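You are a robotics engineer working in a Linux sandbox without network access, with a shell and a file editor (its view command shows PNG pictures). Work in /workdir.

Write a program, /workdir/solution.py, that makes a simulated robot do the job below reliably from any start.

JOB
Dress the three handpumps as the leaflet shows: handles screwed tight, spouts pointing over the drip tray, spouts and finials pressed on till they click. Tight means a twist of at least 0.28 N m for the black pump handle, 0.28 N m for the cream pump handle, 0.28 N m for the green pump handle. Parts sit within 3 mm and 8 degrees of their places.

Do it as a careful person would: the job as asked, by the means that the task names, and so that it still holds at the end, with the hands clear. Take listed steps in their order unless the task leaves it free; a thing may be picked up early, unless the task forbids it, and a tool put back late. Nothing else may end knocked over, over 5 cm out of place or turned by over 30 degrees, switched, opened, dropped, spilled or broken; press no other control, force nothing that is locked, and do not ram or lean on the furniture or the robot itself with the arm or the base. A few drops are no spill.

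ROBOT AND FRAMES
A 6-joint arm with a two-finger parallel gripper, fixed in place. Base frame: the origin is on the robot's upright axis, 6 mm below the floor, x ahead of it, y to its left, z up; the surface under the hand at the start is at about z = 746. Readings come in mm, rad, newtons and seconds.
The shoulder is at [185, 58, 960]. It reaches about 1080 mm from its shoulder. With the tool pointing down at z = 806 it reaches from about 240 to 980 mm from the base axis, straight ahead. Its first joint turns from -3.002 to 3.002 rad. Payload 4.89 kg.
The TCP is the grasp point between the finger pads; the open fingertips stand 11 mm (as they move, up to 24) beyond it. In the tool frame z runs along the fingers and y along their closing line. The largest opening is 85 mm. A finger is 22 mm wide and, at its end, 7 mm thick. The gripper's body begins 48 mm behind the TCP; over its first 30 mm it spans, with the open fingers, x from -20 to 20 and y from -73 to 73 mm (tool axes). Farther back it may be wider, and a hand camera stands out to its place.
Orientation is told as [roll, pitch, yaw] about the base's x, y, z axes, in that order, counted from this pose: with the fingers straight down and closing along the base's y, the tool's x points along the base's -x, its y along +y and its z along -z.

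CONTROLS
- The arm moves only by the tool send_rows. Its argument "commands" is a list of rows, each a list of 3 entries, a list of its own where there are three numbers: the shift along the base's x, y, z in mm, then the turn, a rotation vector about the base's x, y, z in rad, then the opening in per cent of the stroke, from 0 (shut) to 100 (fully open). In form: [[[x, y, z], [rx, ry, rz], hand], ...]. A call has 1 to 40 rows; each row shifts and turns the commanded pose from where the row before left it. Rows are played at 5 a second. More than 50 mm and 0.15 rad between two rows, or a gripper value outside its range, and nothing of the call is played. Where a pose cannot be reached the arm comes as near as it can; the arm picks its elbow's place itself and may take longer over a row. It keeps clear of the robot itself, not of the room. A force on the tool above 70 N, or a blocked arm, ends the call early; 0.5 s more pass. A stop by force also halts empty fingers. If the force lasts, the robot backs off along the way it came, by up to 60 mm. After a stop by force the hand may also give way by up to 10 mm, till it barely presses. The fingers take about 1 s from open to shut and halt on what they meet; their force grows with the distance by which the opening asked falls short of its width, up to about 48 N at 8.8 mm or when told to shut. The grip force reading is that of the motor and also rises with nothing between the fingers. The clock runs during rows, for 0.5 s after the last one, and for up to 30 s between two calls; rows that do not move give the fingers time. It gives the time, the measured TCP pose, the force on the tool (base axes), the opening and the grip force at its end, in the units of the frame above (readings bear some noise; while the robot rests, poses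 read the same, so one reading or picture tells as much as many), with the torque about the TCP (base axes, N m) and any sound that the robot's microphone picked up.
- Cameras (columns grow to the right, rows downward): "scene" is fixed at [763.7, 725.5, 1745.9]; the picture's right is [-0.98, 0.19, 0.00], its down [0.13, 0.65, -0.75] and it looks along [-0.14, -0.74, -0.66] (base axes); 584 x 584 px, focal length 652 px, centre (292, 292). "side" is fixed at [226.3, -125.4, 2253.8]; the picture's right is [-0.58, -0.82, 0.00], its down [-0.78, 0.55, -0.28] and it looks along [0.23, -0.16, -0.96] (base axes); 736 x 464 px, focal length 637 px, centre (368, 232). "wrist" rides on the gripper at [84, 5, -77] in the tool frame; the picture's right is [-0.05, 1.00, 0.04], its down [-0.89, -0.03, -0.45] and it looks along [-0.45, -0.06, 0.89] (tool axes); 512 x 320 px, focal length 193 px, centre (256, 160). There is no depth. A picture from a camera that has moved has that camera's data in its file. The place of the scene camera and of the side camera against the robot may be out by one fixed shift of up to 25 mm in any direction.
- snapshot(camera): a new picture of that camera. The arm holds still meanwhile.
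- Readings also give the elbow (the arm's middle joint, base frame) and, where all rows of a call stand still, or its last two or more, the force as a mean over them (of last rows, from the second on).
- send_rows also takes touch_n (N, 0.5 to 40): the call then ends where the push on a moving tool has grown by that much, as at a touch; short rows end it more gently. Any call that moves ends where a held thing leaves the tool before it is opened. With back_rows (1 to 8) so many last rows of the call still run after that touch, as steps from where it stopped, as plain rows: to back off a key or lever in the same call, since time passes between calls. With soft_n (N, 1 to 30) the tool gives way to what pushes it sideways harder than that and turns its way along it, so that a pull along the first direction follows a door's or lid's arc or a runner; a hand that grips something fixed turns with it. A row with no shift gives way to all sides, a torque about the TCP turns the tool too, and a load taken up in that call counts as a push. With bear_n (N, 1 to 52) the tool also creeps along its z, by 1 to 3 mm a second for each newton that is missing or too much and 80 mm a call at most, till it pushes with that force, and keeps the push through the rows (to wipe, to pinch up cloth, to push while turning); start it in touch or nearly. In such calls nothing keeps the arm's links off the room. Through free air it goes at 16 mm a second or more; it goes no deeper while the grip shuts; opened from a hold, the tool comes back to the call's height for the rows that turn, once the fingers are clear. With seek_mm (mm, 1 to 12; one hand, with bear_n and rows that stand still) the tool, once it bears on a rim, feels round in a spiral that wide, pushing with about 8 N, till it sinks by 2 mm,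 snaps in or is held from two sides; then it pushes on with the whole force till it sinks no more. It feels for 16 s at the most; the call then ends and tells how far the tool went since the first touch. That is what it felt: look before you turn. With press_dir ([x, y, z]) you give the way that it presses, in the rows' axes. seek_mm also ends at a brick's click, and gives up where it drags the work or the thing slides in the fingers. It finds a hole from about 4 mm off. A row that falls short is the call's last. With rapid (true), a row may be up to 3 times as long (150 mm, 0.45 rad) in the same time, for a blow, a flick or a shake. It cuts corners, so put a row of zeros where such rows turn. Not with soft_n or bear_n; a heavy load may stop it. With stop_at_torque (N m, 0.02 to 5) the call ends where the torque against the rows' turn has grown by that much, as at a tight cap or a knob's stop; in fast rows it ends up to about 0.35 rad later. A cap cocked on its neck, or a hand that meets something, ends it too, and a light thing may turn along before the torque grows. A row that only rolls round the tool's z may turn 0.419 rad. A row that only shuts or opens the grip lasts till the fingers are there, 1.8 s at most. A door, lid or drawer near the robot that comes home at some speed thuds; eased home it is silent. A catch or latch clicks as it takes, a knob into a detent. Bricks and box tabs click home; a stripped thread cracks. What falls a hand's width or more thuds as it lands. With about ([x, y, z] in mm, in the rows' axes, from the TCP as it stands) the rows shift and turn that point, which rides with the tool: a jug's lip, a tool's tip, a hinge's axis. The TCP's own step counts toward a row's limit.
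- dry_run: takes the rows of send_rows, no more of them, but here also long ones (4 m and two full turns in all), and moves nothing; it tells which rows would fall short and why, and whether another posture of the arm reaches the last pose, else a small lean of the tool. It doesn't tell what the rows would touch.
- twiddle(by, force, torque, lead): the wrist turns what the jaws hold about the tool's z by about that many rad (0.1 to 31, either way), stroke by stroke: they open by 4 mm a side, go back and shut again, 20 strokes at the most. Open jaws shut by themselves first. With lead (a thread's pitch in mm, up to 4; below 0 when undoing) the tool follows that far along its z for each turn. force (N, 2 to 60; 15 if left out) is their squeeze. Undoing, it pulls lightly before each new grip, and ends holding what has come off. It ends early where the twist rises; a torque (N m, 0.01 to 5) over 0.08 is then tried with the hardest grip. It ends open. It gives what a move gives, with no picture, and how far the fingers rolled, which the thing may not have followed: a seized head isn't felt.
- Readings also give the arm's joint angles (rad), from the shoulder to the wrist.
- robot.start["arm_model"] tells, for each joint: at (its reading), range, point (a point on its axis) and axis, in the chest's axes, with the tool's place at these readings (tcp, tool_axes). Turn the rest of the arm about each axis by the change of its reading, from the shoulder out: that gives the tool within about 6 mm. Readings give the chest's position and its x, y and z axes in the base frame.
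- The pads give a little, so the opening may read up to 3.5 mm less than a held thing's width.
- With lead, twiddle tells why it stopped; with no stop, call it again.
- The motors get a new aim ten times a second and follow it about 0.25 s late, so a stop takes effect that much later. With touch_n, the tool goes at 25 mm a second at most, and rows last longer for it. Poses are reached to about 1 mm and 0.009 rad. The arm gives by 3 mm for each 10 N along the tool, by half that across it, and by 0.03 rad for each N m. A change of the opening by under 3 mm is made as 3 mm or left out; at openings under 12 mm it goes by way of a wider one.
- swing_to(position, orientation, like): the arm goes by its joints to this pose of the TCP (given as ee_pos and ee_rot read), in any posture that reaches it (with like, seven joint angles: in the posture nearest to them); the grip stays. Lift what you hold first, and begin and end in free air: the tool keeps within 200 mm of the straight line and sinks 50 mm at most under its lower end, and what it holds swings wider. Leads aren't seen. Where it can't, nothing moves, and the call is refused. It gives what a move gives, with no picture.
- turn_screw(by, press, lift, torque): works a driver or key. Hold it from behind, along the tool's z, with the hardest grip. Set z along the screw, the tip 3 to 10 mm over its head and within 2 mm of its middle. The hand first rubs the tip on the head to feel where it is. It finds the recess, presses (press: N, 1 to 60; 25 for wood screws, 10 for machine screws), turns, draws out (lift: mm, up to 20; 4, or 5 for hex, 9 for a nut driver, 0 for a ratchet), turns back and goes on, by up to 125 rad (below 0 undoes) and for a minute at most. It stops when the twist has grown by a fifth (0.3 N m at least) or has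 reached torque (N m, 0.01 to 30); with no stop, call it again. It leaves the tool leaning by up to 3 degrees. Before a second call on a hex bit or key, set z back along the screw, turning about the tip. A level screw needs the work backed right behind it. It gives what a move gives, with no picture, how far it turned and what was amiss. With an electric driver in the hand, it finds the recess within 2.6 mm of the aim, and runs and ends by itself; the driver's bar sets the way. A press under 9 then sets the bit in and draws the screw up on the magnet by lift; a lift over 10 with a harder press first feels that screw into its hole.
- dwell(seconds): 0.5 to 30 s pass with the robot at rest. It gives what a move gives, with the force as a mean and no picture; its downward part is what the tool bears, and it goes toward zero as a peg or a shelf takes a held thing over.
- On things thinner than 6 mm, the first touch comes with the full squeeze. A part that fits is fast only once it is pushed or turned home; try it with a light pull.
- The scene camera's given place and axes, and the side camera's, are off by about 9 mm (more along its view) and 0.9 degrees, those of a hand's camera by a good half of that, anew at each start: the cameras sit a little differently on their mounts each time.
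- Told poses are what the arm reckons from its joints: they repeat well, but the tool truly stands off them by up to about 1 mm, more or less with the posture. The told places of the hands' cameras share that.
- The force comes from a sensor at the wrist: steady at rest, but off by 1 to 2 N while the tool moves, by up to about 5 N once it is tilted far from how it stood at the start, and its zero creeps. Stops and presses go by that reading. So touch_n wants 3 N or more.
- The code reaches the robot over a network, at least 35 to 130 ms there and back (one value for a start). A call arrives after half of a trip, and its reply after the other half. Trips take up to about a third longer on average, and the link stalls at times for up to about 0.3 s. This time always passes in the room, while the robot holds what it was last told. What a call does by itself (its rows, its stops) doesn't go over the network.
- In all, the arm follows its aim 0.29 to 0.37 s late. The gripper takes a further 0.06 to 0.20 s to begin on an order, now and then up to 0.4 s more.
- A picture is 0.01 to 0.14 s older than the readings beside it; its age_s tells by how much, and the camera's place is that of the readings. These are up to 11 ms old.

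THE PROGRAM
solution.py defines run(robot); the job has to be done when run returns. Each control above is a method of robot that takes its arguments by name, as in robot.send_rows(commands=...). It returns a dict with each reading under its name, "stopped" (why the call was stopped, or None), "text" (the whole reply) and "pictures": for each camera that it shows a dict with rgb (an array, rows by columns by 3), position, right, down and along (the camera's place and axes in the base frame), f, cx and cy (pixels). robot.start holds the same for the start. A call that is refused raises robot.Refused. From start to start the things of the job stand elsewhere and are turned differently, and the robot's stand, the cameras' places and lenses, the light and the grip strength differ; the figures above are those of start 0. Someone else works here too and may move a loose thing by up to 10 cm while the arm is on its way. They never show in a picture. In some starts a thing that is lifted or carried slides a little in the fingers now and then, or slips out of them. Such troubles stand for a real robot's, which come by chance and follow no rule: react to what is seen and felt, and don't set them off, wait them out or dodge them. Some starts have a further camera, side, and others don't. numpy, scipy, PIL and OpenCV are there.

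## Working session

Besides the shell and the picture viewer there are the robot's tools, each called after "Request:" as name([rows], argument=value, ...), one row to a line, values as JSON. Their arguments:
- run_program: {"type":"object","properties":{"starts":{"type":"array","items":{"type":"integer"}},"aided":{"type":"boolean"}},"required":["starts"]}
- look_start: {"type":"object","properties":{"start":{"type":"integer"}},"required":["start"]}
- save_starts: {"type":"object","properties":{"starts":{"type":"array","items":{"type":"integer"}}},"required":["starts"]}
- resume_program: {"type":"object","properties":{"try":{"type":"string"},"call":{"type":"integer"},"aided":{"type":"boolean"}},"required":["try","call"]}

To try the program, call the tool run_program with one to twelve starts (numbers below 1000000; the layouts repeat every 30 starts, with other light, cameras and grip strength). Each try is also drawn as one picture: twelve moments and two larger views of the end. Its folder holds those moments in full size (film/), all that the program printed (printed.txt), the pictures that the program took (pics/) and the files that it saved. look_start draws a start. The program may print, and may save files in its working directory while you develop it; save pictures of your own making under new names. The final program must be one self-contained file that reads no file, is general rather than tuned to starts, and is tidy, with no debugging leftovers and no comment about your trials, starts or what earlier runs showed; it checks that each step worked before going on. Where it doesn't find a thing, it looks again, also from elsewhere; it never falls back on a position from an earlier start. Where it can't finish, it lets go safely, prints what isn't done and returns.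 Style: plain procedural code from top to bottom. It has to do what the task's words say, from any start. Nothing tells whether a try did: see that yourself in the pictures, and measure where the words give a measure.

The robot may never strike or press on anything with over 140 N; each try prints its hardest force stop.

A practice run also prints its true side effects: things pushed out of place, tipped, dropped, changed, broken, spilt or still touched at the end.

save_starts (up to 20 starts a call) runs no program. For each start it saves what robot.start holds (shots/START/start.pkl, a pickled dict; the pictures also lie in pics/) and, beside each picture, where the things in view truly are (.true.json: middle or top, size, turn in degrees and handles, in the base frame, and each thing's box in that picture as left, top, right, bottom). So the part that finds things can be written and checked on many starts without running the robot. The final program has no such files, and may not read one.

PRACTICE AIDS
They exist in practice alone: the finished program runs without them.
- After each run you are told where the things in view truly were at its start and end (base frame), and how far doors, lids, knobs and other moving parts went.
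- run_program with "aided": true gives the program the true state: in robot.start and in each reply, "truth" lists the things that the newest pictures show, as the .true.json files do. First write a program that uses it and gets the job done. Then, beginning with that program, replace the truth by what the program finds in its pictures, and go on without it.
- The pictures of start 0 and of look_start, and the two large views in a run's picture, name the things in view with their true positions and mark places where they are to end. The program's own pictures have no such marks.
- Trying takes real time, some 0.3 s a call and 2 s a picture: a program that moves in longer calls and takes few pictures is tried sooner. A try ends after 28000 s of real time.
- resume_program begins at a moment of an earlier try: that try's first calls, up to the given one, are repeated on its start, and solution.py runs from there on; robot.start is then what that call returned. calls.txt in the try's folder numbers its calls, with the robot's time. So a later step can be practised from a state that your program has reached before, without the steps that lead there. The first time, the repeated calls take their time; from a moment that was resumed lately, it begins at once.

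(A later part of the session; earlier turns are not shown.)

```bash
cd /workdir; cat src/b_fit.py | sed -n 100,244p; cat off.py sv.py; sed -n 45,66p runs/037_start58/log.txt | cut -c1-220
```

```text
    enter = np.maximum.reduceat(np.where(rate < 0, t, 0), shape["first"])
    leave = np.minimum.reduceat(np.where(rate > 0, t, 1), shape["first"])
    return (np.maximum(enter, 0) < np.minimum(leave, 1)).any(0)


def in_sight(view, points, things):
    """Indices of the points that a picture shows, with these things in the way."""
    eye = camera(view)[:3, 3]
    pixels, depth = project(view, points)
    index = np.flatnonzero((sample(view["free"], pixels[None])[0] > 0.99) & (depth > 10))
    rays = unit(points - eye)
    for thing in things:
        to = middle(thing) - eye
        near = index[to @ to - (rays[index] @ to) ** 2 < (thing["shape"]["radius"] * size(thing)) ** 2]
        if len(near):
            index = np.setdiff1d(index, near[hidden_by(thing, eye, points[near])], assume_unique=True)
    return index


def contour(thing, eye):
    """Indices of the edge samples that bound the thing, or are creases, as seen from the eye."""
    edges = thing["shape"]["edges"]
    sight = carry(inverse(thing["pose"]), eye) / size(thing) - edges[:, :3]
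    a, b = (sight * edges[:, 6:9]).sum(1) > 0, (sight * edges[:, 9:12]).sum(1) > 0
    return np.flatnonzero((a != b) | (a & b & (edges[:, 12] > 0)))


def outline(thing, view, others):
    """Indices of the thing's edge samples that a picture should show."""
    index = contour(thing, camera(view)[:3, 3])
    return index[in_sight(view, spot(thing, thing["shape"]["edges"][index, :3]), [thing] + others)]


def edge_offsets(thing, view, index, reach):
    """For outline samples: the points, how their pixels move with them, the way to the nearest edge, its clarity, their weight.

    Close to the camera a millimetre counts as one pixel, as the shapes are no truer than that.
    """
    edges = thing["shape"]["edges"][index]
    points = spot(thing, edges[:, :3])
    pixels, depth = project(view, points)
    zoom = np.clip(view["f"] / depth, 1, 3)[:, None]
    along = project(view, spot(thing, edges[:, :3] + edges[:, 3:6]))[0] - pixels
    normal = unit(along)[:, ::-1] * [1, -1]
    steps = np.arange(-int(2 * reach) - 2, int(2 * reach) + 3) / 2
    gx, gy = (sample(image, pixels[:, None] + steps[:, None] * (normal * zoom)[:, None]) for image in view["slopes"])
    nx, ny = normal[:, 0, None, None].astype(np.float32), normal[:, 1, None, None].astype(np.float32)
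    across = np.linalg.norm(gx * nx + gy * ny, axis=2)
    clear = np.maximum(across - np.linalg.norm(gx * ny - gy * nx, axis=2), 0)
    peak = (across[:, 1:-1] >= across[:, :-2]) & (across[:, 1:-1] > across[:, 2:])
    merit = peak * np.sqrt(clear[:, 1:-1]) * np.exp(-(steps[1:-1] / reach) ** 2)
    rows, best = np.arange(len(index)), merit.argmax(1) + 1
    low, top, high = across[rows, best - 1], across[rows, best], across[rows, best + 1]
    offset = steps[best] + np.clip(0.25 * (high - low) / np.maximum(2 * top - low - high, 1e-6), -0.3, 0.3)
    clarity = clear[rows, best] ** 2 * peak[rows, best - 1]
    slant = -(normal * (pixels - view["centre"])).sum(1)
    slope = (np.c_[normal * view["f"], slant] / depth[:, None] / zoom) @ camera(view)[:3, :3].T
    return points, slope, offset, clarity / (clarity + 0.04 ** 2), np.minimum(np.linalg.norm(along / zoom ** 2, axis=1), 3)


def robust_step(jacobian, offset, weight, scale, sigma, so_far):
    """A least-squares step that discounts outliers and stays within about sigma of where the fit began."""
    step = np.zeros(len(sigma))
    for _ in range(4):
        w = weight / (1 + ((offset - jacobian @ step) / scale) ** 2)
        step = np.linalg.solve(jacobian.T @ (jacobian * w[:, None]) + np.diag(sigma ** -2),
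                               jacobian.T @ (w * offset) - so_far / sigma ** 2)
    return step


def fit(thing, views, slack, reaches=(5, 4, 3, 2, 1.5), frame=None):
    """Move a thing till its outline lies on the pictures' edges. Slack is (mm, mm, mm, deg, deg, deg) in the frame's axes."""
    frame = pose(middle(thing)) if frame is None else frame
    axes, centre, begin = frame[:3, :3], frame[:3, 3], thing["pose"]
    sigma, moved = np.maximum(slack, 1e-3) * [1, 1, 1, DEG, DEG, DEG], np.zeros(6)
    for n, reach in enumerate(reaches):
        if n % 3 == 0:
            shown = [(view, outline(thing, view, neighbours(thing))) for view in views]
        found = [edge_offsets(thing, view, index, reach) for view, index in shown if len(index) > 4]
        if not found:
            return
        points, slope, offset, clarity, length = (np.concatenate(a) for a in zip(*found))
        jacobian = np.c_[slope @ axes, np.cross(points - centre - axes @ moved[:3], slope) @ axes]
        moved += robust_step(jacobian, offset, clarity * length / reach, reach / 3, sigma, moved)
        thing["pose"] = shifted(turned(begin, axes @ moved[3:], centre), axes @ moved[:3])


def calibrate(things, views, reaches):
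    """Fit the camera's seat on the hand, the table's height, the common size and the places of standing things together."""
    sigma = np.array([4, 4, 4, 0.008, 0.008, 0.008, 10, 0.05] + [10, 10, 0.1] * len(things))
    for reach in reaches:
        rows = []
        for (k, thing), view in itertools.product(enumerate(things), views):
            index, eye = outline(thing, view, neighbours(thing)), camera(view)
            if len(index) > 4:
                points, slope, offset, clarity, length = edge_offsets(thing, view, index, reach)
                arm, own = points - thing["pose"][:3, 3], np.zeros((len(index), 3 * len(things)))
                own[:, 3 * k:3 * k + 3] = np.c_[slope[:, :2], np.cross(arm, slope)[:, 2]]
                rows.append(np.c_[offset, clarity * length / reach, -slope @ eye[:3, :3], np.cross(slope, points - eye[:3, 3]) @ eye[:3, :3],
                                  slope[:, 2], (slope * arm).sum(1), own])
        rows = np.vstack(rows)
        so_far = np.r_[WORLD["mount"][:3, 3], turn_between(pose(), WORLD["mount"]), np.zeros(len(sigma) - 6)]
        step = robust_step(rows[:, 2:], rows[:, 0], rows[:, 1] / 50, reach / 3, sigma, so_far)
        WORLD.update(mount=WORLD["mount"] @ pose(step[:3], turn(step[3:6])), table=WORLD["table"] + step[6], size=WORLD["size"] * (1 + step[7]))
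        for thing, (dx, dy, spin) in zip(things, step[8:].reshape(-1, 3)):
            thing["pose"] = shifted(turned(thing["pose"], Z * spin, thing["pose"][:3, 3]), [dx, dy, step[6]])


def thinned(rows, count):
    """An even choice of at most so many rows."""
    return rows[np.unique((np.arange(count) * 0.618034 % 1 * len(rows)).astype(int))] if len(rows) > count else rows


def edge_match(thing, views, reach=2, unseen=0.0):
    """The share of the thing's outline that lies on an edge; it tends to the last argument where little of it is in sight."""
    good = total = 0.0
    for view in views:
        index = outline(thing, view, neighbours(thing))
        if len(index) > 4:
            _, _, offset, clarity, length = edge_offsets(thing, view, index, reach)
            good += (length * clarity * np.exp(-(offset / (0.6 * reach)) ** 2)).sum()
            total += length.sum()
    return (good + 25 * unseen) / (total + 25)


def paint_match(thing, views, unseen=0.0):
    """The share of the thing's surface that has the right colour."""
    shape, good, total = thing["shape"], 0.0, 0
    chosen = thinned(np.arange(len(shape["skin"])), 200)
    for view in views:
        index = chosen[in_sight(view, spot(thing, shape["skin"][chosen]), [thing] + neighbours(thing))]
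        for paint in set(shape["paint"][index]):
            points = spot(thing, shape["inner"][index[shape["paint"][index] == paint]])
            good += likeness(sample(view["rgb"], project(view, points)[0][None]), paint).sum()
        total += len(index)
    return (good + 5 * unseen) / (total + 5)


def match(thing, views, reach=2):
    return edge_match(thing, views, reach) * np.sqrt(paint_match(thing, views))


def support(thing, views):
    """How well pictures bear out a place that the thing is believed to have. What they do not show does not speak against it."""
    return edge_match(thing, views, 3, 0.6) * (0.6 + 0.4 * paint_match(thing, views, 0.6))
"""offline helpers"""
import pickle,types,time,glob,sys
exec(''.join(open(f).read() for f in sorted(glob.glob('/workdir/src/[a-w]_*.py'))))
np.set_printoptions(suppress=True,precision=2,linewidth=200)
def replay(shot):
    ARM['robot'].snapshot=lambda camera:dict(pictures=dict(wrist=shot['pic']))
    ARM.update(tool=shot['tool'],aim=shot['tool'],width=shot['width']);return snap()
def load(k,run=None):
    f=sorted(glob.glob(f'/workdir/runs/{run or "*"}_start{k}/survey.pkl'))[-1];S=pickle.load(open(f,'rb'))
    g=f.replace('survey','start');st=pickle.load(open(g if glob.glob(g) else f'/workdir/shots/{k}/start.pkl','rb'));ARM['held']=None;learn_arm(types.SimpleNamespace(start=st))
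    WORLD.update(table=742.,size=1.,things=[],failed=[],ghosts=[],mount=np.eye(4))
    T={}
    for s in S:
        for t in s.get('truth') or []: T[tuple(t['centre'])]=t
    return [dict(replay(s),id=i) for i,s in enumerate(S)],list(T.values())
def overlay(view,things,z=1):
    im=cv2.resize(view['rgb'],None,fx=z,fy=z,interpolation=cv2.INTER_CUBIC).clip(0,255).astype(np.uint8)
    C=dict(ferrule=(0,255,255),finial=(255,0,255),collar=(0,0,255))
    for t in things:
        if t['pose'] is None: continue
        i=outline(t,view,neighbours(t))
        if len(i):
            p=((project(view,spot(t,t['shape']['edges'][i,:3]))[0]+.5)*z).astype(int);im[p[:,1],p[:,0]]=C.get(t['kind'],(0,255,0))
    return im
def show(ims,cols):
    ims=list(ims)
    h=max(i.shape[0] for i in ims);w=max(i.shape[1] for i in ims)
    ims=[np.pad(i,((0,h-i.shape[0]),(0,w-i.shape[1]),(0,0))) for i in ims]
    while len(ims)%cols: ims.append(ims[0]*0)
    cv2.imwrite('/workdir/v/a.png',np.vstack([np.hstack(ims[k:k+cols]) for k in range(0,len(ims),cols)]).clip(0,255).astype(np.uint8)[...,::-1])
def store(k):
    pickle.dump(({a:b for a,b in WORLD.items() if a not in('things','shapes','seats','first views','first finds')},[dict({a:b for a,b in t.items() if a!='shape'},views=[v['id'] for v in t['views']]) for t in WORLD['things']]),open(f'/workdir/v/world{k}.pkl','wb'))
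def restore(k,tag=''):
    V,T=load(k);w,th=pickle.load(open(f'/workdir/v/world{k}{tag}.pkl','rb'));WORLD.update(w)
    WORLD['things']=[{**make_thing(a['kind'],a['colour']),**a,'views':[V[i] for i in a['views'] if i<len(V)]} for a in th];return V,T
def crop(view,things,at,w,h,z=3):
    im=np.pad(overlay(view,things,z),((999,999),(999,999),(0,0)));p=(project(view,at)[0]*z).astype(int)+999
    return im[p[1]-h//2:p[1]+h//2,p[0]-w//2:p[0]+w//2]
def many(f):
    f=open(f,'rb');out=[]
    try:
        while 1: out.append(pickle.load(f))
    except Exception: return out
RUN={}
def open_run(run):
    if RUN.get('name')!=run:
        d=f'/workdir/runs/{run}';RUN.update(name=run,shots={s['state']['n']:s for s in many(d+'/shots.pkl')},survey=pickle.load(open(d+'/survey.pkl','rb')),start=pickle.load(open(d+'/start.pkl','rb')),views={})
        ARM['held']=None;learn_arm(types.SimpleNamespace(start=RUN['start']))
    return RUN['shots']
def view_of(i):
    if i not in RUN['views']:
        s=RUN['survey'][i] if i<1000 else RUN['shots'][i-1000]
        if i>=1000: s=dict(s,pic=dict(s['pic'],rgb=cv2.imdecode(s['pic']['rgb'],1)))
        keep=dict(ARM);RUN['views'][i]=dict(replay(s),id=i);ARM.update(keep)
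    return RUN['views'][i]
def shot(run,n):
    s=open_run(run)[n];st=s['state'];WORLD.update(st['world'])
    WORLD['things']=[{**make_thing(a['kind'],a['colour']),**a,'views':[view_of(i) for i in a['views']]} for a in st['things']]
    WORLD['first finds']=[make_thing(*a) for a in st.get('firsts',[])];WORLD['first views']=[view_of(i) for i in range(12)];v=view_of(n+1000);ARM.update(st['arm'],tool=s['tool'],width=s['width'])
    return v,None if st['thing'] is None else WORLD['things'][st['thing']],s['truth']
def true_of(t,T):
    c=[q for q in T or [] if q['name'].split()[-1]==t['kind'] and (t['colour'] or '') in q['name'] and np.linalg.norm(middle(t)-q['centre'])<25]
    return c[0] if c else None
"""sv.py RUN zoom cols n.. : overlays of the shots nearest to these call numbers"""
from off import *
import os
os.system('rm -f v/a.png');ims=[]
for n in sys.argv[4:]:
    n=min(open_run(sys.argv[1]),key=lambda m:abs(m-int(n)-.1))
    v,t,T=shot(sys.argv[1],n);z=float(sys.argv[2]);ims.append(overlay(v,WORLD['things'],z));cv2.putText(ims[-1],str(n),(5,15),0,.5,(255,255,0))
show(ims,int(sys.argv[3]))
  59  148.8     . (2, array([0., 0., 0.]))  p [650.3, -454.9, 780.2] F [-0.1, 0.7, 0.5] T [-0.07, -0.02, 0.01] w 18.0    
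  60  150.7     . (6, array([ 0.,  0., 45.]))  p [649.9, -454.3, 825.2] F [-0.3, 0.3, -0.3] T [-0.02, -0.04, -0.03] w 18.0    
  61  150.7 stayed tray moved(tool) [0. 0. 0.] [0. 0. 0.] edge 0.74 paint 0.95 TRUE-est(tool) [ 0.4 -1.5 -1. ] tilt 0/0 yaw 180
  61  150.7 FILL grid (0, 121.1, 10.3)
  61  150.7 PLAN grid seat c3 0/0 hold (-55, 0, 23) open 29/27 r 659 cpu 1
  62  152.3     . (2, array([ 0. ,  0. , 30.7]))  p [650.1, -454.5, 855.3] F [0.0, 0.3, -0.6] T [-0.02, 0.01, -0.02] w 18.0    
  63  158.8     . (28, array([-222.8,  -92.3,   -0.1]))  p [427.3, -547.2, 855.4] F [-0.4, 0.3, -0.3] T [-0.02, -0.03, 0.0] w 28.9    
  64  158.8 check grid moved(tool) [-0.   0.2  0. ] [ 0.  -0.   0.1] edge 0.66 paint 0.94 TRUE-est(tool) [-0.1  0.7 -0.9] tilt 0/0 yaw 0
  65  162.9     . (17, array([  0.2,   0.1, -73.6])) {'touch_n': 6} p [426.6, -546.9, 782.0] F [-0.6, 0.8, -0.6] T [-0.08, -0.08, 0.01] w 28.9    
  66  164.1     . (2, array([ 0.9, -0.2, -0.2])) {'touch_n': 6} p [427.8, -547.1, 781.9] F [-0.1, 0.1, 0.4] T [0.01, 0.01, 0.02] w 28.9    
  67  164.1 check grid moved(tool) [-0.  0. -0.] [-0.  0.  0.] edge 0.12 paint 0.64 
  67  164.1 PRINT Trouble: the grid is not where it was.
  68  165.2     . (2, array([0., 0., 0.]))  p [427.9, -547.2, 781.9] F [-0.1, 0.0, 0.5] T [0.02, 0.02, 0.03] w 28.9    
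  69  167.1     . (6, array([ 0.,  0., 45.]))  p [427.7, -547.3, 826.9] F [-0.6, -0.4, -0.6] T [0.06, -0.07, -0.02] w 28.9    
  70  168.1     . (2, array([ 0. ,  0. , 28.1]))  p [428.0, -547.1, 854.6] F [0.0, 0.2, -0.5] T [-0.01, 0.01, 0.0] w 28.9    
  71  171.2     . (12, array([-92.7,  10.7, 141.4]))  p [335.2, -536.5, 995.9] F [0.4, 0.0, -0.9] T [0.04, 0.02, 0.02] w 84.7    
  73  175.5     . (18, array([45.8,  5.7,  5.8]))  p [381.1, -530.4, 1002.1] F [-0.4, 0.3, -0.1] T [-0.01, -0.05, 0.0] w 84.7    
  75  179.8     . (18, array([54.8, 31.7, -5.8]))  p [435.5, -498.7, 995.9] F [-1.7, 0.3, 0.0] T [-0.03, -0.21, 0.06] w 84.7    
  76  179.8 REVIEW [('grid', [622.0, -436.0, 774.0], 0.68)]
  76  179.8 PLAN grid seat c3 12/1 hold (55, 0, 23) open 29/27 r 708 cpu 1
  77  186.5     . (17, array([ 150.7,   24.7, -139.3]))  p [586.5, -474.2, 857.0] F [-0.4, 0.2, -0.4] T [0.0, -0.08, 0.0] w 29.2    
  78  186.5 check grid moved(tool) [-0.1  0.8 -0.1] [ 0.1  3.9 -0.1] edge 0.65 paint 0.72 
```

```bash
cd /workdir; export OMP_NUM_THREADS=1 OPENBLAS_NUM_THREADS=1; python3 sv.py 037_start58 1.2 3 64 67 72 74 76 78; sed -n 1,60p src/b_fit.py; grep -n "grid\|tray" src/a_shapes.py
```

```text
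# ---------------------------------------------------------------- fitting outlines to pictures

WORLD = dict(table=0.0, size=1.0, things=[], shapes={}, failed=[], ghosts=[], sweeps=0, mount=np.eye(4), grey=np.ones(3))

# The logarithms of red over green, of green over blue and of the brightness; then how widely each of them varies.
PAINTS = dict(brass=(0.25, 0.85, 4.5, 0.14, 0.4, 0.9), wood=(0.42, 0.6, 4.8, 0.13, 0.25, 0.5),
              varnish=(0.45, 0.15, 4.1, 0.25, 0.2, 0.5), steel=(0, 0, 5.0, 0.08, 0.1, 0.7), paper=(0, 0, 5.45, 0.08, 0.1, 0.2),
              black=(0, 0, 3.8, 0.1, 0.12, 0.55), cream=(0.02, 0.1, 5.3, 0.06, 0.08, 0.3), green=(-0.7, 0.45, 4.2, 0.35, 0.3, 0.7),
              red=(1.0, 0, 4.2, 0.35, 0.3, 0.7), blue=(-0.4, -0.6, 4.2, 0.3, 0.3, 0.7), yellow=(0.15, 1.1, 4.7, 0.15, 0.4, 0.6))


def make_thing(kind, colour=None, at=None):
    if (kind, colour) not in WORLD["shapes"]:
        WORLD["shapes"][kind, colour] = make_shape(kind, colour)
    return dict(kind=kind, colour=colour, shape=WORLD["shapes"][kind, colour], pose=at, views=[], clicked=False, presses=0)


def name(thing):
    return " ".join(filter(None, (thing["colour"], thing["kind"])))


def size(thing):
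    """All things but the leaflet are larger or smaller by one common factor."""
    return thing.get("size", WORLD["size"])


def spot(thing, points):
    """Points of a thing's nominal shape in the base frame."""
    return carry(thing["pose"], np.asarray(points) * size(thing))


def middle(thing):
    return spot(thing, thing["shape"]["middle"])


def skin(thing):
    return spot(thing, thing["shape"]["skin"])


def neighbours(thing):
    return [t for t in WORLD["things"] if t is not thing and t["pose"] is not None]


def depth_in(thing, points):
    """How deep the points lie in a thing; below zero outside it."""
    shape = thing["shape"]
    local = carry(inverse(thing["pose"]), points) / size(thing)
    return -np.maximum.reduceat(shape["planes"][:, :3] @ local.T + shape["planes"][:, 3:], shape["first"]).min(0)


def camera(view):
    return view["told"] @ WORLD["mount"]


def project(view, points):
    """Pixels and depths of points."""
    local = carry(inverse(camera(view)), points)
    return local[..., :2] * (view["f"] / np.maximum(local[..., 2:], 1.0)) + view["centre"], local[..., 2]
120:    if kind == "tray":
122:    if kind == "grid":
```

View /workdir/v/a.png

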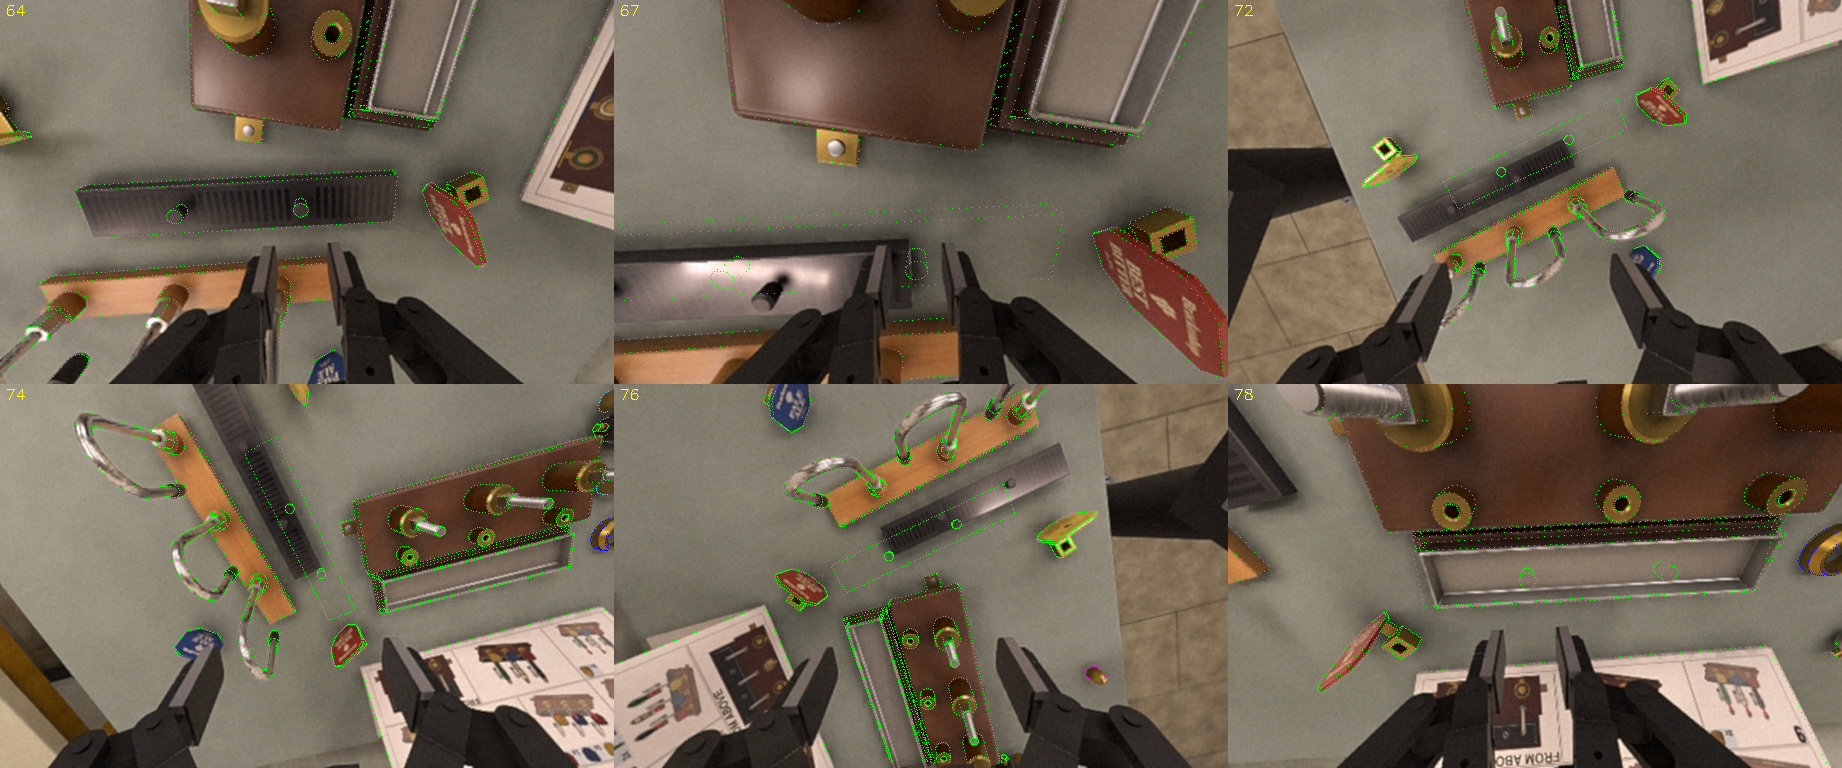

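```bash
cd /workdir; export OMP_NUM_THREADS=1 OPENBLAS_NUM_THREADS=1; sed -n 95,183p src/a_shapes.py; sed -n 60,92p src/b_fit.py
```

```text
def walls(colour, x, y, thick, zs, y0=0):
    return ([box(colour, (-x, x), (y0 + k * y, y0 + k * (y - thick)), zs) for k in (-1, 1)]
            + [box(colour, (k * x, k * (x - thick)), (y0 - y, y0 + y), zs) for k in (-1, 1)])


def solids_of(kind, colour):
    """The solids of a thing at its nominal size, standing on z = 0."""
    if kind == "plinth":
        out = [box("varnish", (-167.7, 167.7), (-38.3, 75.3), (0.7, 27)), box("varnish", (-156, 156), (85, 156.5), (0, 4))]
        out += walls("varnish", 156.7, 36, 5.5, (0, 14), 120.8)
        for x in PUMPS:
            out += [lathe("brass", [(17.8, 28), (17.9, 71.5), (16, 73.3)], x), box("steel", (x - 6.5, x + 6.5), (-6.5, 6.5), (72.5, 89)),
                    lathe("steel", [(4.9, 89), (4.9, 133)], x), lathe("brass", [(11.8, 28), (12, 48)], x, 55),
                    lathe("hole", [(5, 47.9), (5, 48.1)], x, 55)]
        return out + [box("brass", (k * 167, k * 191), (-11.7, 11.7), (0, 3)) for k in (-1, 1)]
    if kind == "spout rack":
        return [box("wood", (-136.5, 187.5), (-25, 25), (0, 12))] + [lathe("wood", [(13, 12), (13, 32)], x) for x in PUMPS]
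    if kind == "peg board":
        return ([box("wood", (-135, 135), (-25, 25), (0, 12)), box("wood", (-20, 20), (-35.5, 35.5), (0, 12))]
                + [lathe("wood", [(4.2, 12), (4, 30)], x) for x in PEGS])
    if kind == "leaflet":
        sheet = [(x, y + d, z) for x in (-233.5, 233.5) for y, z in ((0, 0), (166, 289)) for d in (0, 2)]
        stand = [(x, y, z) for x in (-228, 228) for y, z in ((3, 0), (166, 0), (166, 284))]
        return [("paper", np.array(sheet, float), True), ("paper", np.array(stand, float), False)]
    if kind == "tray":
        return [box("steel", (-149, 149), (-28, 28), (0, 2))] + walls("steel", 150.4, 29.4, 3.2, (0, 21.7))
    if kind == "grid":
        return [box("black", (-144, 144), (-24, 24), (0, 15))] + [lathe("black", [(5.5, 15), (6.5, 29.5)], x) for x in (-55, 55)]
    if kind == "spout":
        arch = [(31 - 31 * np.cos(b), 132 + 31 * np.sin(b), b) for b in np.linspace(0, np.pi, 11)]
        nut = np.array([(10.4 * np.sin(a), 10.4 * np.cos(a), z) for a in np.arange(6) * np.pi / 3 for z in (17, 36.3)])
        return (tube("steel", 4.7, [(0, 36.3, 0)] + arch + [(62, 87.5, np.pi)])
                + [lathe("steel", [(4.5, 0), (4.5, 17)]), ("steel", nut, True), lathe("black", [(5.5, 66), (7.3, 70), (7.3, 87.5)], 0, 62)])
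    if kind == "collar":
        return [lathe("brass", [(27, 0), (27, 9)]), lathe("brass", [(27, 9), (22.5, 16)]), lathe("hole", [(18.7, 15.9), (18.7, 16.1)])]
    if kind == "ferrule":
        return [lathe("brass", [(12.8, 0), (12.8, 27.7)]), lathe("hole", [(5.4, 27.8), (5.4, 28)]), lathe("hole", [(5.4, -0.3), (5.4, -0.1)])]
    if kind == "finial":
        return [lathe("brass", [(12.3, 0), (12.3, 12), (11.6, 17), (9.5, 22.5), (6, 27), (2, 29)])]
    if kind == "clip":
        edge = [(16, 0), (33, 20), (33, 62), (20, 74)]
        plate = np.array([(k * x, y, z) for x, z in edge for k in (-1, 1) for y in (-37.3, -33.7)], float)
        return [(colour, plate, True), box("brass", (-12.7, 12.7), (-12.7, 12.7), (0, 16)),
                box("hole", (-7.2, 7.2), (-7.2, 7.2), (15.9, 16.1)), box("brass", (-8, 8), (-34, -12.7), (0, 3.5))]
    return [lathe("brass", [(12.8, 0), (12.8, 22)]), lathe(colour, [(12, 22), (12.6, 50)], creased=False),
            lathe(colour, [(12.6, 50), (15.2, 78)], creased=False), lathe("brass", [(15.5, 78), (15.7, 80)]),
            lathe(colour, [(15.4, 80), (17.9, 106), (19, 126), (17, 139), (11.5, 153.5)]), lathe("brass", [(19.2, 124), (19.2, 126)]),
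            lathe("brass", [(4.3, 153.5), (4.3, 164.5)]), lathe("hole", [(5.3, -0.1), (5.3, 0.1)])]


def edge_samples(corners, hull, creased, step):
    """Rows of (point, direction, the normals of both faces, is a crease) along a solid's edges."""
    face, k = np.nonzero(hull.neighbors > np.arange(len(hull.neighbors))[:, None])
    n1, n2 = hull.equations[face, :3], hull.equations[hull.neighbors[face, k], :3]
    a, b = corners[hull.simplices[face, (k + 1) % 3]], corners[hull.simplices[face, (k + 2) % 3]]
    flat, length = (n1 * n2).sum(1), np.linalg.norm(b - a, axis=1)
    count = np.maximum(1, np.round(length / step)).astype(int) * ((flat < 0.9999) & (length > 0.6) & (creased | (flat > 0.7)))
    i = np.repeat(np.arange(len(count)), count)
    t = (np.arange(len(i)) - (np.cumsum(count) - count)[i] + 0.5) / count[i]
    return np.c_[a[i] + (b - a)[i] * t[:, None], (b - a)[i] / count[i, None], n1[i], n2[i], flat[i] < 0.7]


def skin_samples(corners, hull, step):
    """Points on a solid's surface, about a step apart."""
    points = []
    for a, b, c in corners[hull.simplices]:
        n = int(max(np.linalg.norm(b - a), np.linalg.norm(c - a), np.linalg.norm(c - b)) / step * 1.5) + 1
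        u, v = np.nonzero(np.add.outer(np.arange(n + 1), np.arange(n + 1)) <= n)
        points.append(a + np.outer(u / n, b - a) + np.outer(v / n, c - a))
    points = np.vstack([corners] + points)
    return points[np.unique(np.floor(points / step).astype(int) @ [1, 1000, 1000000], return_index=True)[1]]


def make_shape(kind, colour):
    solids = solids_of(kind, colour)
    hulls = [ConvexHull(corners) for _, corners, _ in solids]
    corners = np.vstack([s[1] for s in solids])
    centre = (corners.min(0) + corners.max(0)) / 2
    radius = np.linalg.norm(corners - centre, axis=1).max()
    planes = [np.unique(h.equations.round(5), axis=0) for h in hulls]
    edges = [edge_samples(s[1], h, s[2], 2 + radius / 60) for s, h in zip(solids, hulls)]
    skin = [skin_samples(s[1], h, 2.5 + radius / 80) for s, h in zip(solids, hulls)]
    for i, k in itertools.combinations(range(len(solids)), 2):
        skin[i] = skin[i][(skin[i] @ planes[k][:, :3].T + planes[k][:, 3]).max(1) > 0.15]
    return dict(corners=corners, middle=centre, radius=radius, edges=np.vstack(edges), skin=np.vstack(skin),
                paint=np.repeat([s[0] for s in solids], [len(points) for points in skin]),
                inner=np.vstack([points + 2 * unit(s[1].mean(0) - points) for s, points in zip(solids, skin)]),
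                planes=np.vstack(planes).astype(np.float32), first=np.cumsum([0] + [len(p) for p in planes[:-1]]))
    return local[..., :2] * (view["f"] / np.maximum(local[..., 2:], 1.0)) + view["centre"], local[..., 2]


def sample(image, pixels):
    """Values of an image at a grid of pixels; zero outside."""
    return cv2.remap(image, np.clip(pixels, -9, 9999).astype(np.float32), None, cv2.INTER_LINEAR)


def gradients(rgb):
    """Slopes of brightness and of two hues, relative to the light there."""
    mixed = rgb @ np.array([[0.3, 0.9, -0.55], [0.55, 0, 1.1], [0.15, -0.9, -0.55]], np.float32)
    mixed = cv2.GaussianBlur(mixed, (0, 0), 0.6)
    light = 8 * (cv2.blur(mixed[..., 0], (19, 19))[..., None] + 30)
    return cv2.Sobel(mixed, -1, 1, 0) / light, cv2.Sobel(mixed, -1, 0, 1) / light


def make_view(picture):
    axes = Rotation.from_matrix(np.stack([picture["right"], picture["down"], picture["along"]], 1)).as_matrix()
    rgb = np.asarray(picture["rgb"], np.float32)
    return dict(rgb=rgb, slopes=gradients(rgb), told=pose(picture["position"], axes), f=picture["f"],
                centre=np.array([picture["cx"], picture["cy"]]) - 0.5,
                free=np.pad(np.ones(np.array(rgb.shape[:2]) - 8, np.float32), 4))


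def likeness(rgb, paint):
    """How well colours suit a paint, from 0 to 1."""
    if paint == "hole":
        return 1 - likeness(rgb, "brass")
    tones = np.log(rgb / WORLD["grey"] + 8) @ np.array([[1, 0, 1 / 3], [-1, 1, 1 / 3], [0, -1, 1 / 3]])
    off = (((tones - PAINTS[paint][:3]) / PAINTS[paint][3:]) ** 2).sum(-1)
    return (1 / (1 + (off / 4) ** 3)).astype(np.float32)
```

```bash
cd /workdir; for r in 56 58 63; do echo == $r; grep -n -B4 -A3 -E "passed its limit|did not get through" runs/037_start$r/log.txt | cut -c1-250; done
```

```text
== 56
580- 548 1319.1     . (19, array([62. , -4.8, -0.5]))  p [368.6, -389.9, 984.8] F [-0.2, 0.1, -0.1] T [-0.02, -0.05, 0.01] w 84.8    
581- 549 1319.1 REVIEW []
582- 549 1319.1 PLAN cream handle seat c11 45-/43 hold (0, 0, 126) open 56/54 r 422 cpu 10
583- 550 1338.5     . (40, array([ -66.7,   44.4, -141.7]))  p [306.0, -349.4, 852.9] F [-0.2, 1.1, -0.5] T [-0.14, -0.08, -0.09] w 56.0    SHORT
584: 550 1338.5 PRINT Trouble: the arm did not get through (fell short).
585- 551 1343.0     . (17, array([ -4.1, -33.3, 132.6]))  p [302.3, -382.6, 986.2] F [-0.1, 0.3, 0.6] T [-0.04, -0.02, -0.03] w 84.8    
586- 553 1347.5     . (18, array([ 4.6, -1.9, -0.1]))  p [306.5, -384.6, 986.1] F [-0.5, 0.0, 0.6] T [0.01, -0.11, 0.0] w 84.8    
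587- 555 1351.9     . (18, array([62.2, -5. , -0.6]))  p [368.8, -389.6, 985.6] F [-0.7, -0.1, 0.3] T [0.04, -0.13, -0.02] w 84.8    
== 58
121- 133  318.5     . (2, array([-0.4,  0.1, -0.6])) {'touch_n': 6} p [625.8, -436.9, 789.6] F [-1.6, 0.6, 2.5] T [0.09, -0.05, 0.07] w 63.6    
122- 134  319.6     . (2, array([-0.2,  0.2, -1.2])) {'touch_n': 6} p [626.1, -436.9, 789.3] F [-1.3, 1.0, 2.1] T [0.05, 0.0, 0.05] w 63.6    
123- 135  320.6     . (2, array([-0.5,  0.2, -0.9])) {'touch_n': 6} p [625.8, -436.9, 789.4] F [-0.4, 0.1, 4.6] T [0.14, 0.03, 0.05] w 63.6    
124- 136  321.7     . twiddle {'seconds': 0.5} p [625.8, -436.9, 789.4] F [-0.4, 0.1, 4.7] T [0.14, 0.01, 0.05] w 63.6    
125: 137  323.5     . (2, array([0., 0., 0.]))  p [609.8, -420.8, 786.1] F [-3.8, 4.3, 4.5] T [0.15, 0.25, 0.21] w 3.1 stopped in row 1: the force on the tool passed its limit at 74 N (the readi   
126- 137  323.5 PRINT Trouble: the fingers did not close on the grid.
127- 138  325.7     . (2, array([0., 0., 0.]))  p [611.1, -422.6, 786.7] F [2.4, -3.9, 2.1] T [-0.01, -0.09, 0.01] w 63.9    
128- 139  327.6     . (6, array([ 0.,  0., 45.]))  p [611.3, -421.7, 829.8] F [-0.9, 0.2, -0.4] T [-0.01, -0.07, 0.03] w 62.9    
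== 63
708- 663 1606.2     . (19, array([230.6, 170.6, -14.2]))  p [485.6, -515.4, 1100.4] F [1.7, 0.2, -1.2] T [-0.12, 0.3, -0.09] w 85.2    
709- 665 1610.8     . (19, array([-233.3,  -24.4,  -76.5]))  p [252.8, -540.3, 1024.1] F [-0.5, -0.5, -3.6] T [-0.2, -0.24, 0.04] w 85.2    
710- 666 1610.8 INSPECT [('tray', 0.61), ('grid', 0.64), ('spout', 0.59), ('spout', 0.53), ('spout', 0.63), ('collar', 0.65), ('collar', 0.64), ('collar', 0.64), ('red clip', 0.62), ('blue clip', 0.61), ('yellow cl', 0.67), ('ferrule', 0.53), ('ferru
711- 667 1613.9     . (15, array([-198.4,  120.2,  155.5]))  p [78.3, -437.7, 1178.9] F [0.1, -0.6, -2.6] T [0.07, -0.01, -0.03] w 85.2    SHORT
712: 667 1613.9 PRINT Trouble: the arm did not get through (fell short).
713- 667 1613.9 PRINT The three pumps are dressed.
```

```bash
cd /workdir; ls runs/037_start56 | head -20; sed -n 548,552p runs/037_start56/calls.txt | cut -c1-600; sed -n 665,669p runs/037_start63/calls.txt | cut -c1-600; cat src/d_arm.py src/e_travel.py
```

```text
calls.txt
end.pkl
fills.pkl
film
film.png
log.txt
pics
printed.txt
shots.pkl
solution.py
start.pkl
survey.pkl
548 1319.1 s send_rows
549 1319.2 s snapshot
550 1338.5 s send_rows
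551 1343.0 s send_rows
552 1343.1 s snapshot
665 1610.8 s send_rows
666 1610.8 s snapshot
667 1613.9 s send_rows


# ---------------------------------------------------------------- the arm and the hand

ARM = dict(robot=None, tool=None, aim=None, width=85.0, opening=85.0, force=None, touched={}, held=None, grip=None, leave=None)


def require(condition, trouble):
    if not condition:
        raise RuntimeError(trouble)


def learn_arm(robot):
    model, chest = robot.start["arm_model"], np.array(robot.start["chest position"])
    p, side = np.array(model["point"]), np.array(model["axis"][1])
    flat = p - np.outer(p @ side, side)
    ARM.update(robot=robot, base=chest + p[0], side=(p[5] - p[0]) @ side, limits=np.delete(model["range"], 2, 0),
               upper=np.linalg.norm(flat[3] - flat[1]), fore=np.linalg.norm(flat[4] - flat[3]),
               crank=abs((p[6] - p[5]) @ model["axis"][5]), hand=(model["tcp"] - p[5]) @ model["axis"][6])
    note(robot.start)
    ARM["camera"] = inverse(ARM["tool"]) @ make_view(robot.start["pictures"]["wrist"])["told"]


def radius_of(points):
    return np.linalg.norm(points[..., :2] - ARM["base"][:2], axis=-1)


def posture(tool):
    """The joint angles for a pose, how much more the arm could stretch, and points from the flange to the elbow."""
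    z = tool[:3, 2]
    wrist = tool[:3, 3] - ARM["hand"] * z - ARM["base"]
    pan = heading(wrist) - np.arcsin(min(ARM["side"] / np.hypot(wrist[0], wrist[1]), 1))
    out, side = np.array([np.cos(pan), np.sin(pan), 0]), np.array([-np.sin(pan), np.cos(pan), 0])
    crank = unit(Z * (z @ out) - out * z[2])
    end = wrist - ARM["crank"] * crank
    a, b, span = ARM["upper"], ARM["fore"], np.hypot(end @ out, end[2])
    bend = np.arccos(np.clip((span ** 2 - a ** 2 - b ** 2) / (2 * a * b), -1, 1))
    lift = np.arctan2(end @ out, end[2]) - np.arctan2(b * np.sin(bend), a + b * np.cos(bend))
    angles = np.array([pan, lift, bend, lift + bend + np.arctan2(crank[2], crank @ out), np.arccos(np.clip(z @ side, -1, 1)),
                       np.arctan2(crank @ tool[:3, 1], -crank @ tool[:3, 0])])
    elbow = a * (np.sin(lift) * out + np.cos(lift) * Z)
    links = [wrist + 92 * z, wrist, end - 15 * crank, end - (ARM["side"] - 7) * side, elbow + 7 * side, elbow + 140 * side]
    return angles, a + b - span, ARM["base"] + links


def reachable(tool, spare=1.0):
    """Whether the arm gets to a pose, with this share of the usual margins to its limits and to its own body."""
    angles, stretch, links = posture(tool)
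    margins = np.r_[angles - ARM["limits"][:, 0], ARM["limits"][:, 1] - angles, 1.97 - abs(angles[0]), angles[3] - 0.4,
                    1.32 - abs(angles[4] - np.pi / 2), stretch / 100, (radius_of(links[1]) - 220) / 200]
    return margins.min() > 0.02 + 0.08 * spare


def fingertip(width):
    """How far the fingertips stand beyond the TCP."""
    return 24 - 13.2 * (max(width - 8, 0) / 77) ** 2.4


def hand_boxes(width):
    """The half of the hand at y > 0: rows of middle, half sizes and turn about x, in the tool frame."""
    h, tip = width / 2, fingertip(width)
    rows = [(0, h + 3.5, tip - 19, 11, 3.5, 19, 0), (0, h + 10, tip - 22, 7.5, 3, 16, 0)]
    joints = np.array([(13, -77), (h + 6.5, tip - 44), (h + 25, tip - 46), (min(55 + h / 3, 62), -62 - 0.56 * h)])
    for a, b, half in zip(joints, joints[1:], (19.5, 14, 14)):
        rows.append((0, *(a + b) / 2, half, np.linalg.norm(b - a) / 2 + 5, 6.5, heading(b - a)))
    return np.array(rows + [(0, 0, -75, 16, 19, 26.5, 0), (0, 0, -85, 22, 50, 16, 0), (-42, 0, -103, 12, 20, 19, 0),
                            (83, 0, -96, 18, 16, 20, 0), (52, 0, -115, 16, 7, 12, 0)])


def hand_corners(width):
    rows = hand_boxes(width)
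    signs = np.array(list(itertools.product((-1, 1), repeat=3)))
    half = np.array([r[:3] + (signs * r[3:6]) @ turn(X * r[6]).T for r in rows])
    return np.stack([half, half * [1, -1, 1]], 1)


def arm_gap(tool, cloud):
    """The gap between the arm's links and the points or the table."""
    links, gaps = posture(tool)[2], []
    for a, b, thick in zip(links, links[1:], (51, 57, 57, 74, 85)):
        high = cloud[cloud[:, 2] > min(a[2], b[2]) - thick - 10]
        t = np.clip((high - a) @ (b - a) / ((b - a) @ (b - a)), 0, 1)
        gaps.append(np.linalg.norm(high - a - np.outer(t, b - a), axis=1).min(initial=min(a[2], b[2]) - WORLD["table"]) - thick)
    return min(gaps)


def hand_gaps(tool, width, cloud):
    """The gap between each box of the hand and the points; the last entry is that of the wrist and the arm."""
    local = (cloud - tool[:3, 3]) @ tool[:3, :3]
    wrist = np.hypot(np.maximum(np.hypot(local[:, 0], local[:, 1]) - 39, 0), np.maximum(np.abs(local[:, 2] + 200) - 102, 0)).min(initial=99)
    x, y, z = local[(np.abs(local - [22, 0, -50]) < [115, 110, 115]).all(1)].astype(np.float32).T
    cx, cy, cz, hx, hy, hz, a = hand_boxes(width).astype(np.float32).T[..., None]
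    y, z = np.abs(y) - cy, z - cz
    dx, dy, dz = np.abs(x - cx) - hx, np.abs(y * np.cos(a) + z * np.sin(a)) - hy, np.abs(z * np.cos(a) - y * np.sin(a)) - hz
    gaps = (np.sqrt(np.maximum(dx, 0) ** 2 + np.maximum(dy, 0) ** 2 + np.maximum(dz, 0) ** 2)
            + np.minimum(np.maximum(np.maximum(dx, dy), dz), 0))
    return np.append(gaps.min(1, initial=35), min(wrist, arm_gap(tool, cloud)))


def hand_pose(at, facing, lean=0.0):
    """The tool pointing down, its camera looking toward a heading, and the fingers leaning that way."""
    return pose(at, turn(Z * facing) @ turn(-Y * lean) @ np.diag([-1.0, 1.0, -1.0]))


def note(reply):
    """Take in the readings of a reply."""
    tool = pose(reply["ee_pos"], Rotation.from_euler("xyz", reply["ee_rot"]).as_matrix() @ np.diag([-1.0, 1.0, -1.0]))
    ARM.update(tool=tool, aim=tool, width=reply["grip_width"], force=np.array(reply["ft_force"]))
    if any(sound in str(reply.get("heard")) for sound in ("snap", "click")):
        ARM["touched"]["clicked"] = True
    if ARM["held"] is not None:
        ARM["held"]["pose"] = tool @ ARM["grip"]
        if "left the tool" in str(reply["stopped"]) or ARM["width"] < max(ARM["held"]["gripped"] - 12, 1):
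            thing, ARM["held"] = ARM["held"], None
            raise RuntimeError(f"the {name(thing)} slipped out of the fingers")
    return reply


def route(a, b, step=45):
    """Poses from a to b, one for each row, that go round the robot and keep the last joint within its range."""
    roll_a, roll_b = posture(a)[0][5], posture(b)[0][5]
    count = int(distance(a, b) / step) + 1
    while True:
        poses = [a]
        for t in np.arange(1, count + 1) / count:
            blend = a + t * (b - a)
            z = unit(blend[:3, 2])
            x = unit(np.cross(poses[-1][:3, 1], z))
            p = at_radius(pose(blend[:3, 3], np.stack([x, np.cross(z, x), z], 1)), radius_of(a[:3, 3]) * (1 - t) + radius_of(b[:3, 3]) * t)
            poses.append(rolled(p, roll_a + t * (roll_b - roll_a) - posture(p)[0][5]))
        excess = max(max(distance(p, q) / step, np.linalg.norm(turn_between(p, q)) / 0.145) for p, q in zip(poses, poses[1:]))
        if excess <= 1 or count > 200:
            return poses[1:]
        count = int(count * excess) + 1


def at_radius(p, radius):
    return shifted(p, (p[:3, 3] - ARM["base"]) * [1, 1, 0] * (radius / radius_of(p[:3, 3]) - 1))


def play(poses, **options):
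    """Send the tool through the poses. Gives the reason if it was stopped."""
    for k in range(0, len(poses), 40):
        chain = [ARM["aim"]] + poses[k:k + 40]
        rows = [[(q[:3, 3] - p[:3, 3]).round(3).tolist(), turn_between(p, q).round(5).tolist(), float(min(ARM["opening"] / 0.85, 100))]
                for p, q in zip(chain, chain[1:])]
        reply = note(ARM["robot"].send_rows(commands=rows, **options))
        if reply["stopped"] or "bear_n" in options:
            return reply["stopped"]
        leant = "leant on" in reply["text"] and chain[-1][2, 3] < chain[0][2, 3] - 1
        if not leant and distance(ARM["tool"], chain[-1]) > 6 + 0.6 * np.linalg.norm(ARM["force"]):
            return "fell short"
        ARM["aim"] = chain[-1]
        if leant:
            return "the arm touched something"
    return None


def move(target, step, **options):
    return play(route(ARM["aim"], target, step) + [target] * (1 if step < 20 else 4), **options)


def trim(target):
    """In free air, take out what is left between the measured pose and the target."""
    for _ in range(2):
        ARM["aim"] = ARM["tool"]
        if np.hypot(*(ARM["tool"] - target)[:2, 3]) > 0.6 or distance(ARM["tool"], target) > 1:
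            move(target, 5, touch_n=6)


def jaws(opening):
    ARM["opening"] = opening
    play([ARM["aim"]] * 2)


def weight():
    """The weight that the wrist feels at rest."""
    return -note(ARM["robot"].dwell(seconds=0.5))["ft_force"][2]


def snap():
    """A picture from the hand's camera, with the fingers masked."""
    view = make_view(ARM["robot"].snapshot(camera="wrist")["pictures"]["wrist"])
    mask = np.zeros(view["free"].shape, np.uint8)
    for corners in hand_corners(ARM["width"])[:5].reshape(-1, 8, 3):
        pixels = project(view, carry(ARM["tool"], corners))[0]
        cv2.fillConvexPoly(mask, cv2.convexHull(pixels.round().astype(np.int32)), 1)
    view["free"][cv2.dilate(mask, np.ones((7, 7))) > 0] = 0
    return view


# ---------------------------------------------------------------- travelling over the table

def cells(points):
    return tuple(np.clip(points[:, :2] / 5 + 260, 0, 519).astype(int).T)


def scenery(things):
    """The things' surface points, and a map of the heights at which they are safely passed over."""
    cloud = np.vstack([np.zeros((0, 3))] + [skin(thing) for thing in things])
    relief = np.full((520, 520), WORLD["table"] + 65)
    np.maximum.at(relief, cells(cloud), cloud[:, 2])
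    return dict(cloud=cloud, relief=25 + cv2.dilate(relief, cv2.getStructuringElement(cv2.MORPH_ELLIPSE, (13, 13))))


def hand_points(width):
    """Points on the hand and the wrist, in the tool frame."""
    corners = hand_corners(width).reshape(-1, 8, 3)
    wrist = lathe(None, [(39, -98)])[1][::3]
    return np.vstack([*corners, *(corners[:, [0, 1, 4, 5]] + corners[:, [2, 3, 6, 7]]) / 2, wrist])


def overhead(tool, points, scene):
    """The pose raised till the arm, and these points that ride with the tool, clear everything below them."""
    for _ in range(2):
        links = posture(tool)[2]
        spine = np.vstack([np.linspace(a, b, n) for a, b, n in zip(links, links[1:], (3, 3, 4, 9, 4))])
        body = np.vstack([carry(tool, points)] + [spine + 45 * side - 60 * Z for side in (X, -X, Y, -Y)])
        tool = shifted(tool, Z * max((scene["relief"][cells(body)] - body[:, 2]).max(), 0))
    return tool


def flight(start, target, points, scene):
    """A way over everything to above the target, by a detour if need be; None if it is out of reach."""
    if not reachable(overhead(target, points, scene), 0):
        return None
    a, b = (at_height(p, min(start[2, 3], target[2, 3])) for p in (start, target))
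    outs, ins = ([[]] + [[at_radius(turned(p, Z * swing, ARM["base"]), radius)] for swing in (0, 0.25, -0.25, 0.5, -0.5)
                         for radius in (640, 480, 800)] for p in (a, b))
    for i, k in sorted(itertools.product(range(len(outs)), repeat=2), key=lambda pair: sum(pair) + 2 * min(pair)):
        stops = [a, *outs[i], *ins[k], b]
        poses = [a] + [p for leg in zip(stops, stops[1:]) for p in route(*leg, 32)]
        needs = np.array([start[2, 3]] + [overhead(p, points, scene)[2, 3] for p in poses[1:-1] + [target]])
        ridge = np.minimum(np.maximum.accumulate(needs), np.maximum.accumulate(needs[::-1])[::-1])
        apart = np.abs(np.subtract.outer(np.arange(len(poses)), np.arange(len(poses))))
        poses = [at_height(p, h) for p, h in zip(poses, (ridge - 34 * np.maximum(apart - 1, 0)).max(1))]
        if all(reachable(p, 0) for p in poses):
            return route(start, poses[0], 30) + poses + route(poses[-1], at_height(target, needs[-1]), 30)
    return None


def travel(target, opening):
    """Bring the hand and its load above the target; the fingers go to this opening on the way. Tells whether there is a way."""
    points = [hand_points(ARM["width"]), hand_points(opening)]
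    if ARM["held"] is not None:
        points.append(carry(inverse(ARM["tool"]), thinned(skin(ARM["held"]), 300)))
    points, scene = np.vstack(points), scenery(neighbours(ARM["held"]))
    start = overhead(ARM["aim"], points, scene)
    while not reachable(start, 0) and start[2, 3] > ARM["aim"][2, 3]:
        start = shifted(start, -5 * Z)
    stopped = start[2, 3] > ARM["aim"][2, 3] + 5 and play(route(ARM["aim"], start, 25))
    poses = None if stopped else flight(ARM["aim"], target, points, scene)
    if poses:
        ARM["opening"] = opening
        stopped = play(poses + poses[-1:] * 4)
        ARM["aim"] = ARM["tool"]
    require(not stopped, f"the arm did not get through ({stopped})")
    return poses is not None


def picture_of(at, facing, lean, span):
    """Look at a place from this side, lean and distance. Gives a list of one picture, or of none if that is out of reach."""
    tool = hand_pose((0, 0, 0), facing, lean * DEG)
    tool = shifted(tool, at - carry(tool @ ARM["camera"], span * unit(Z - 0.15 * Y)))
    return [snap()] if travel(at_radius(tool, np.clip(radius_of(tool[:3, 3]), 380, 760)), 85) else []
```

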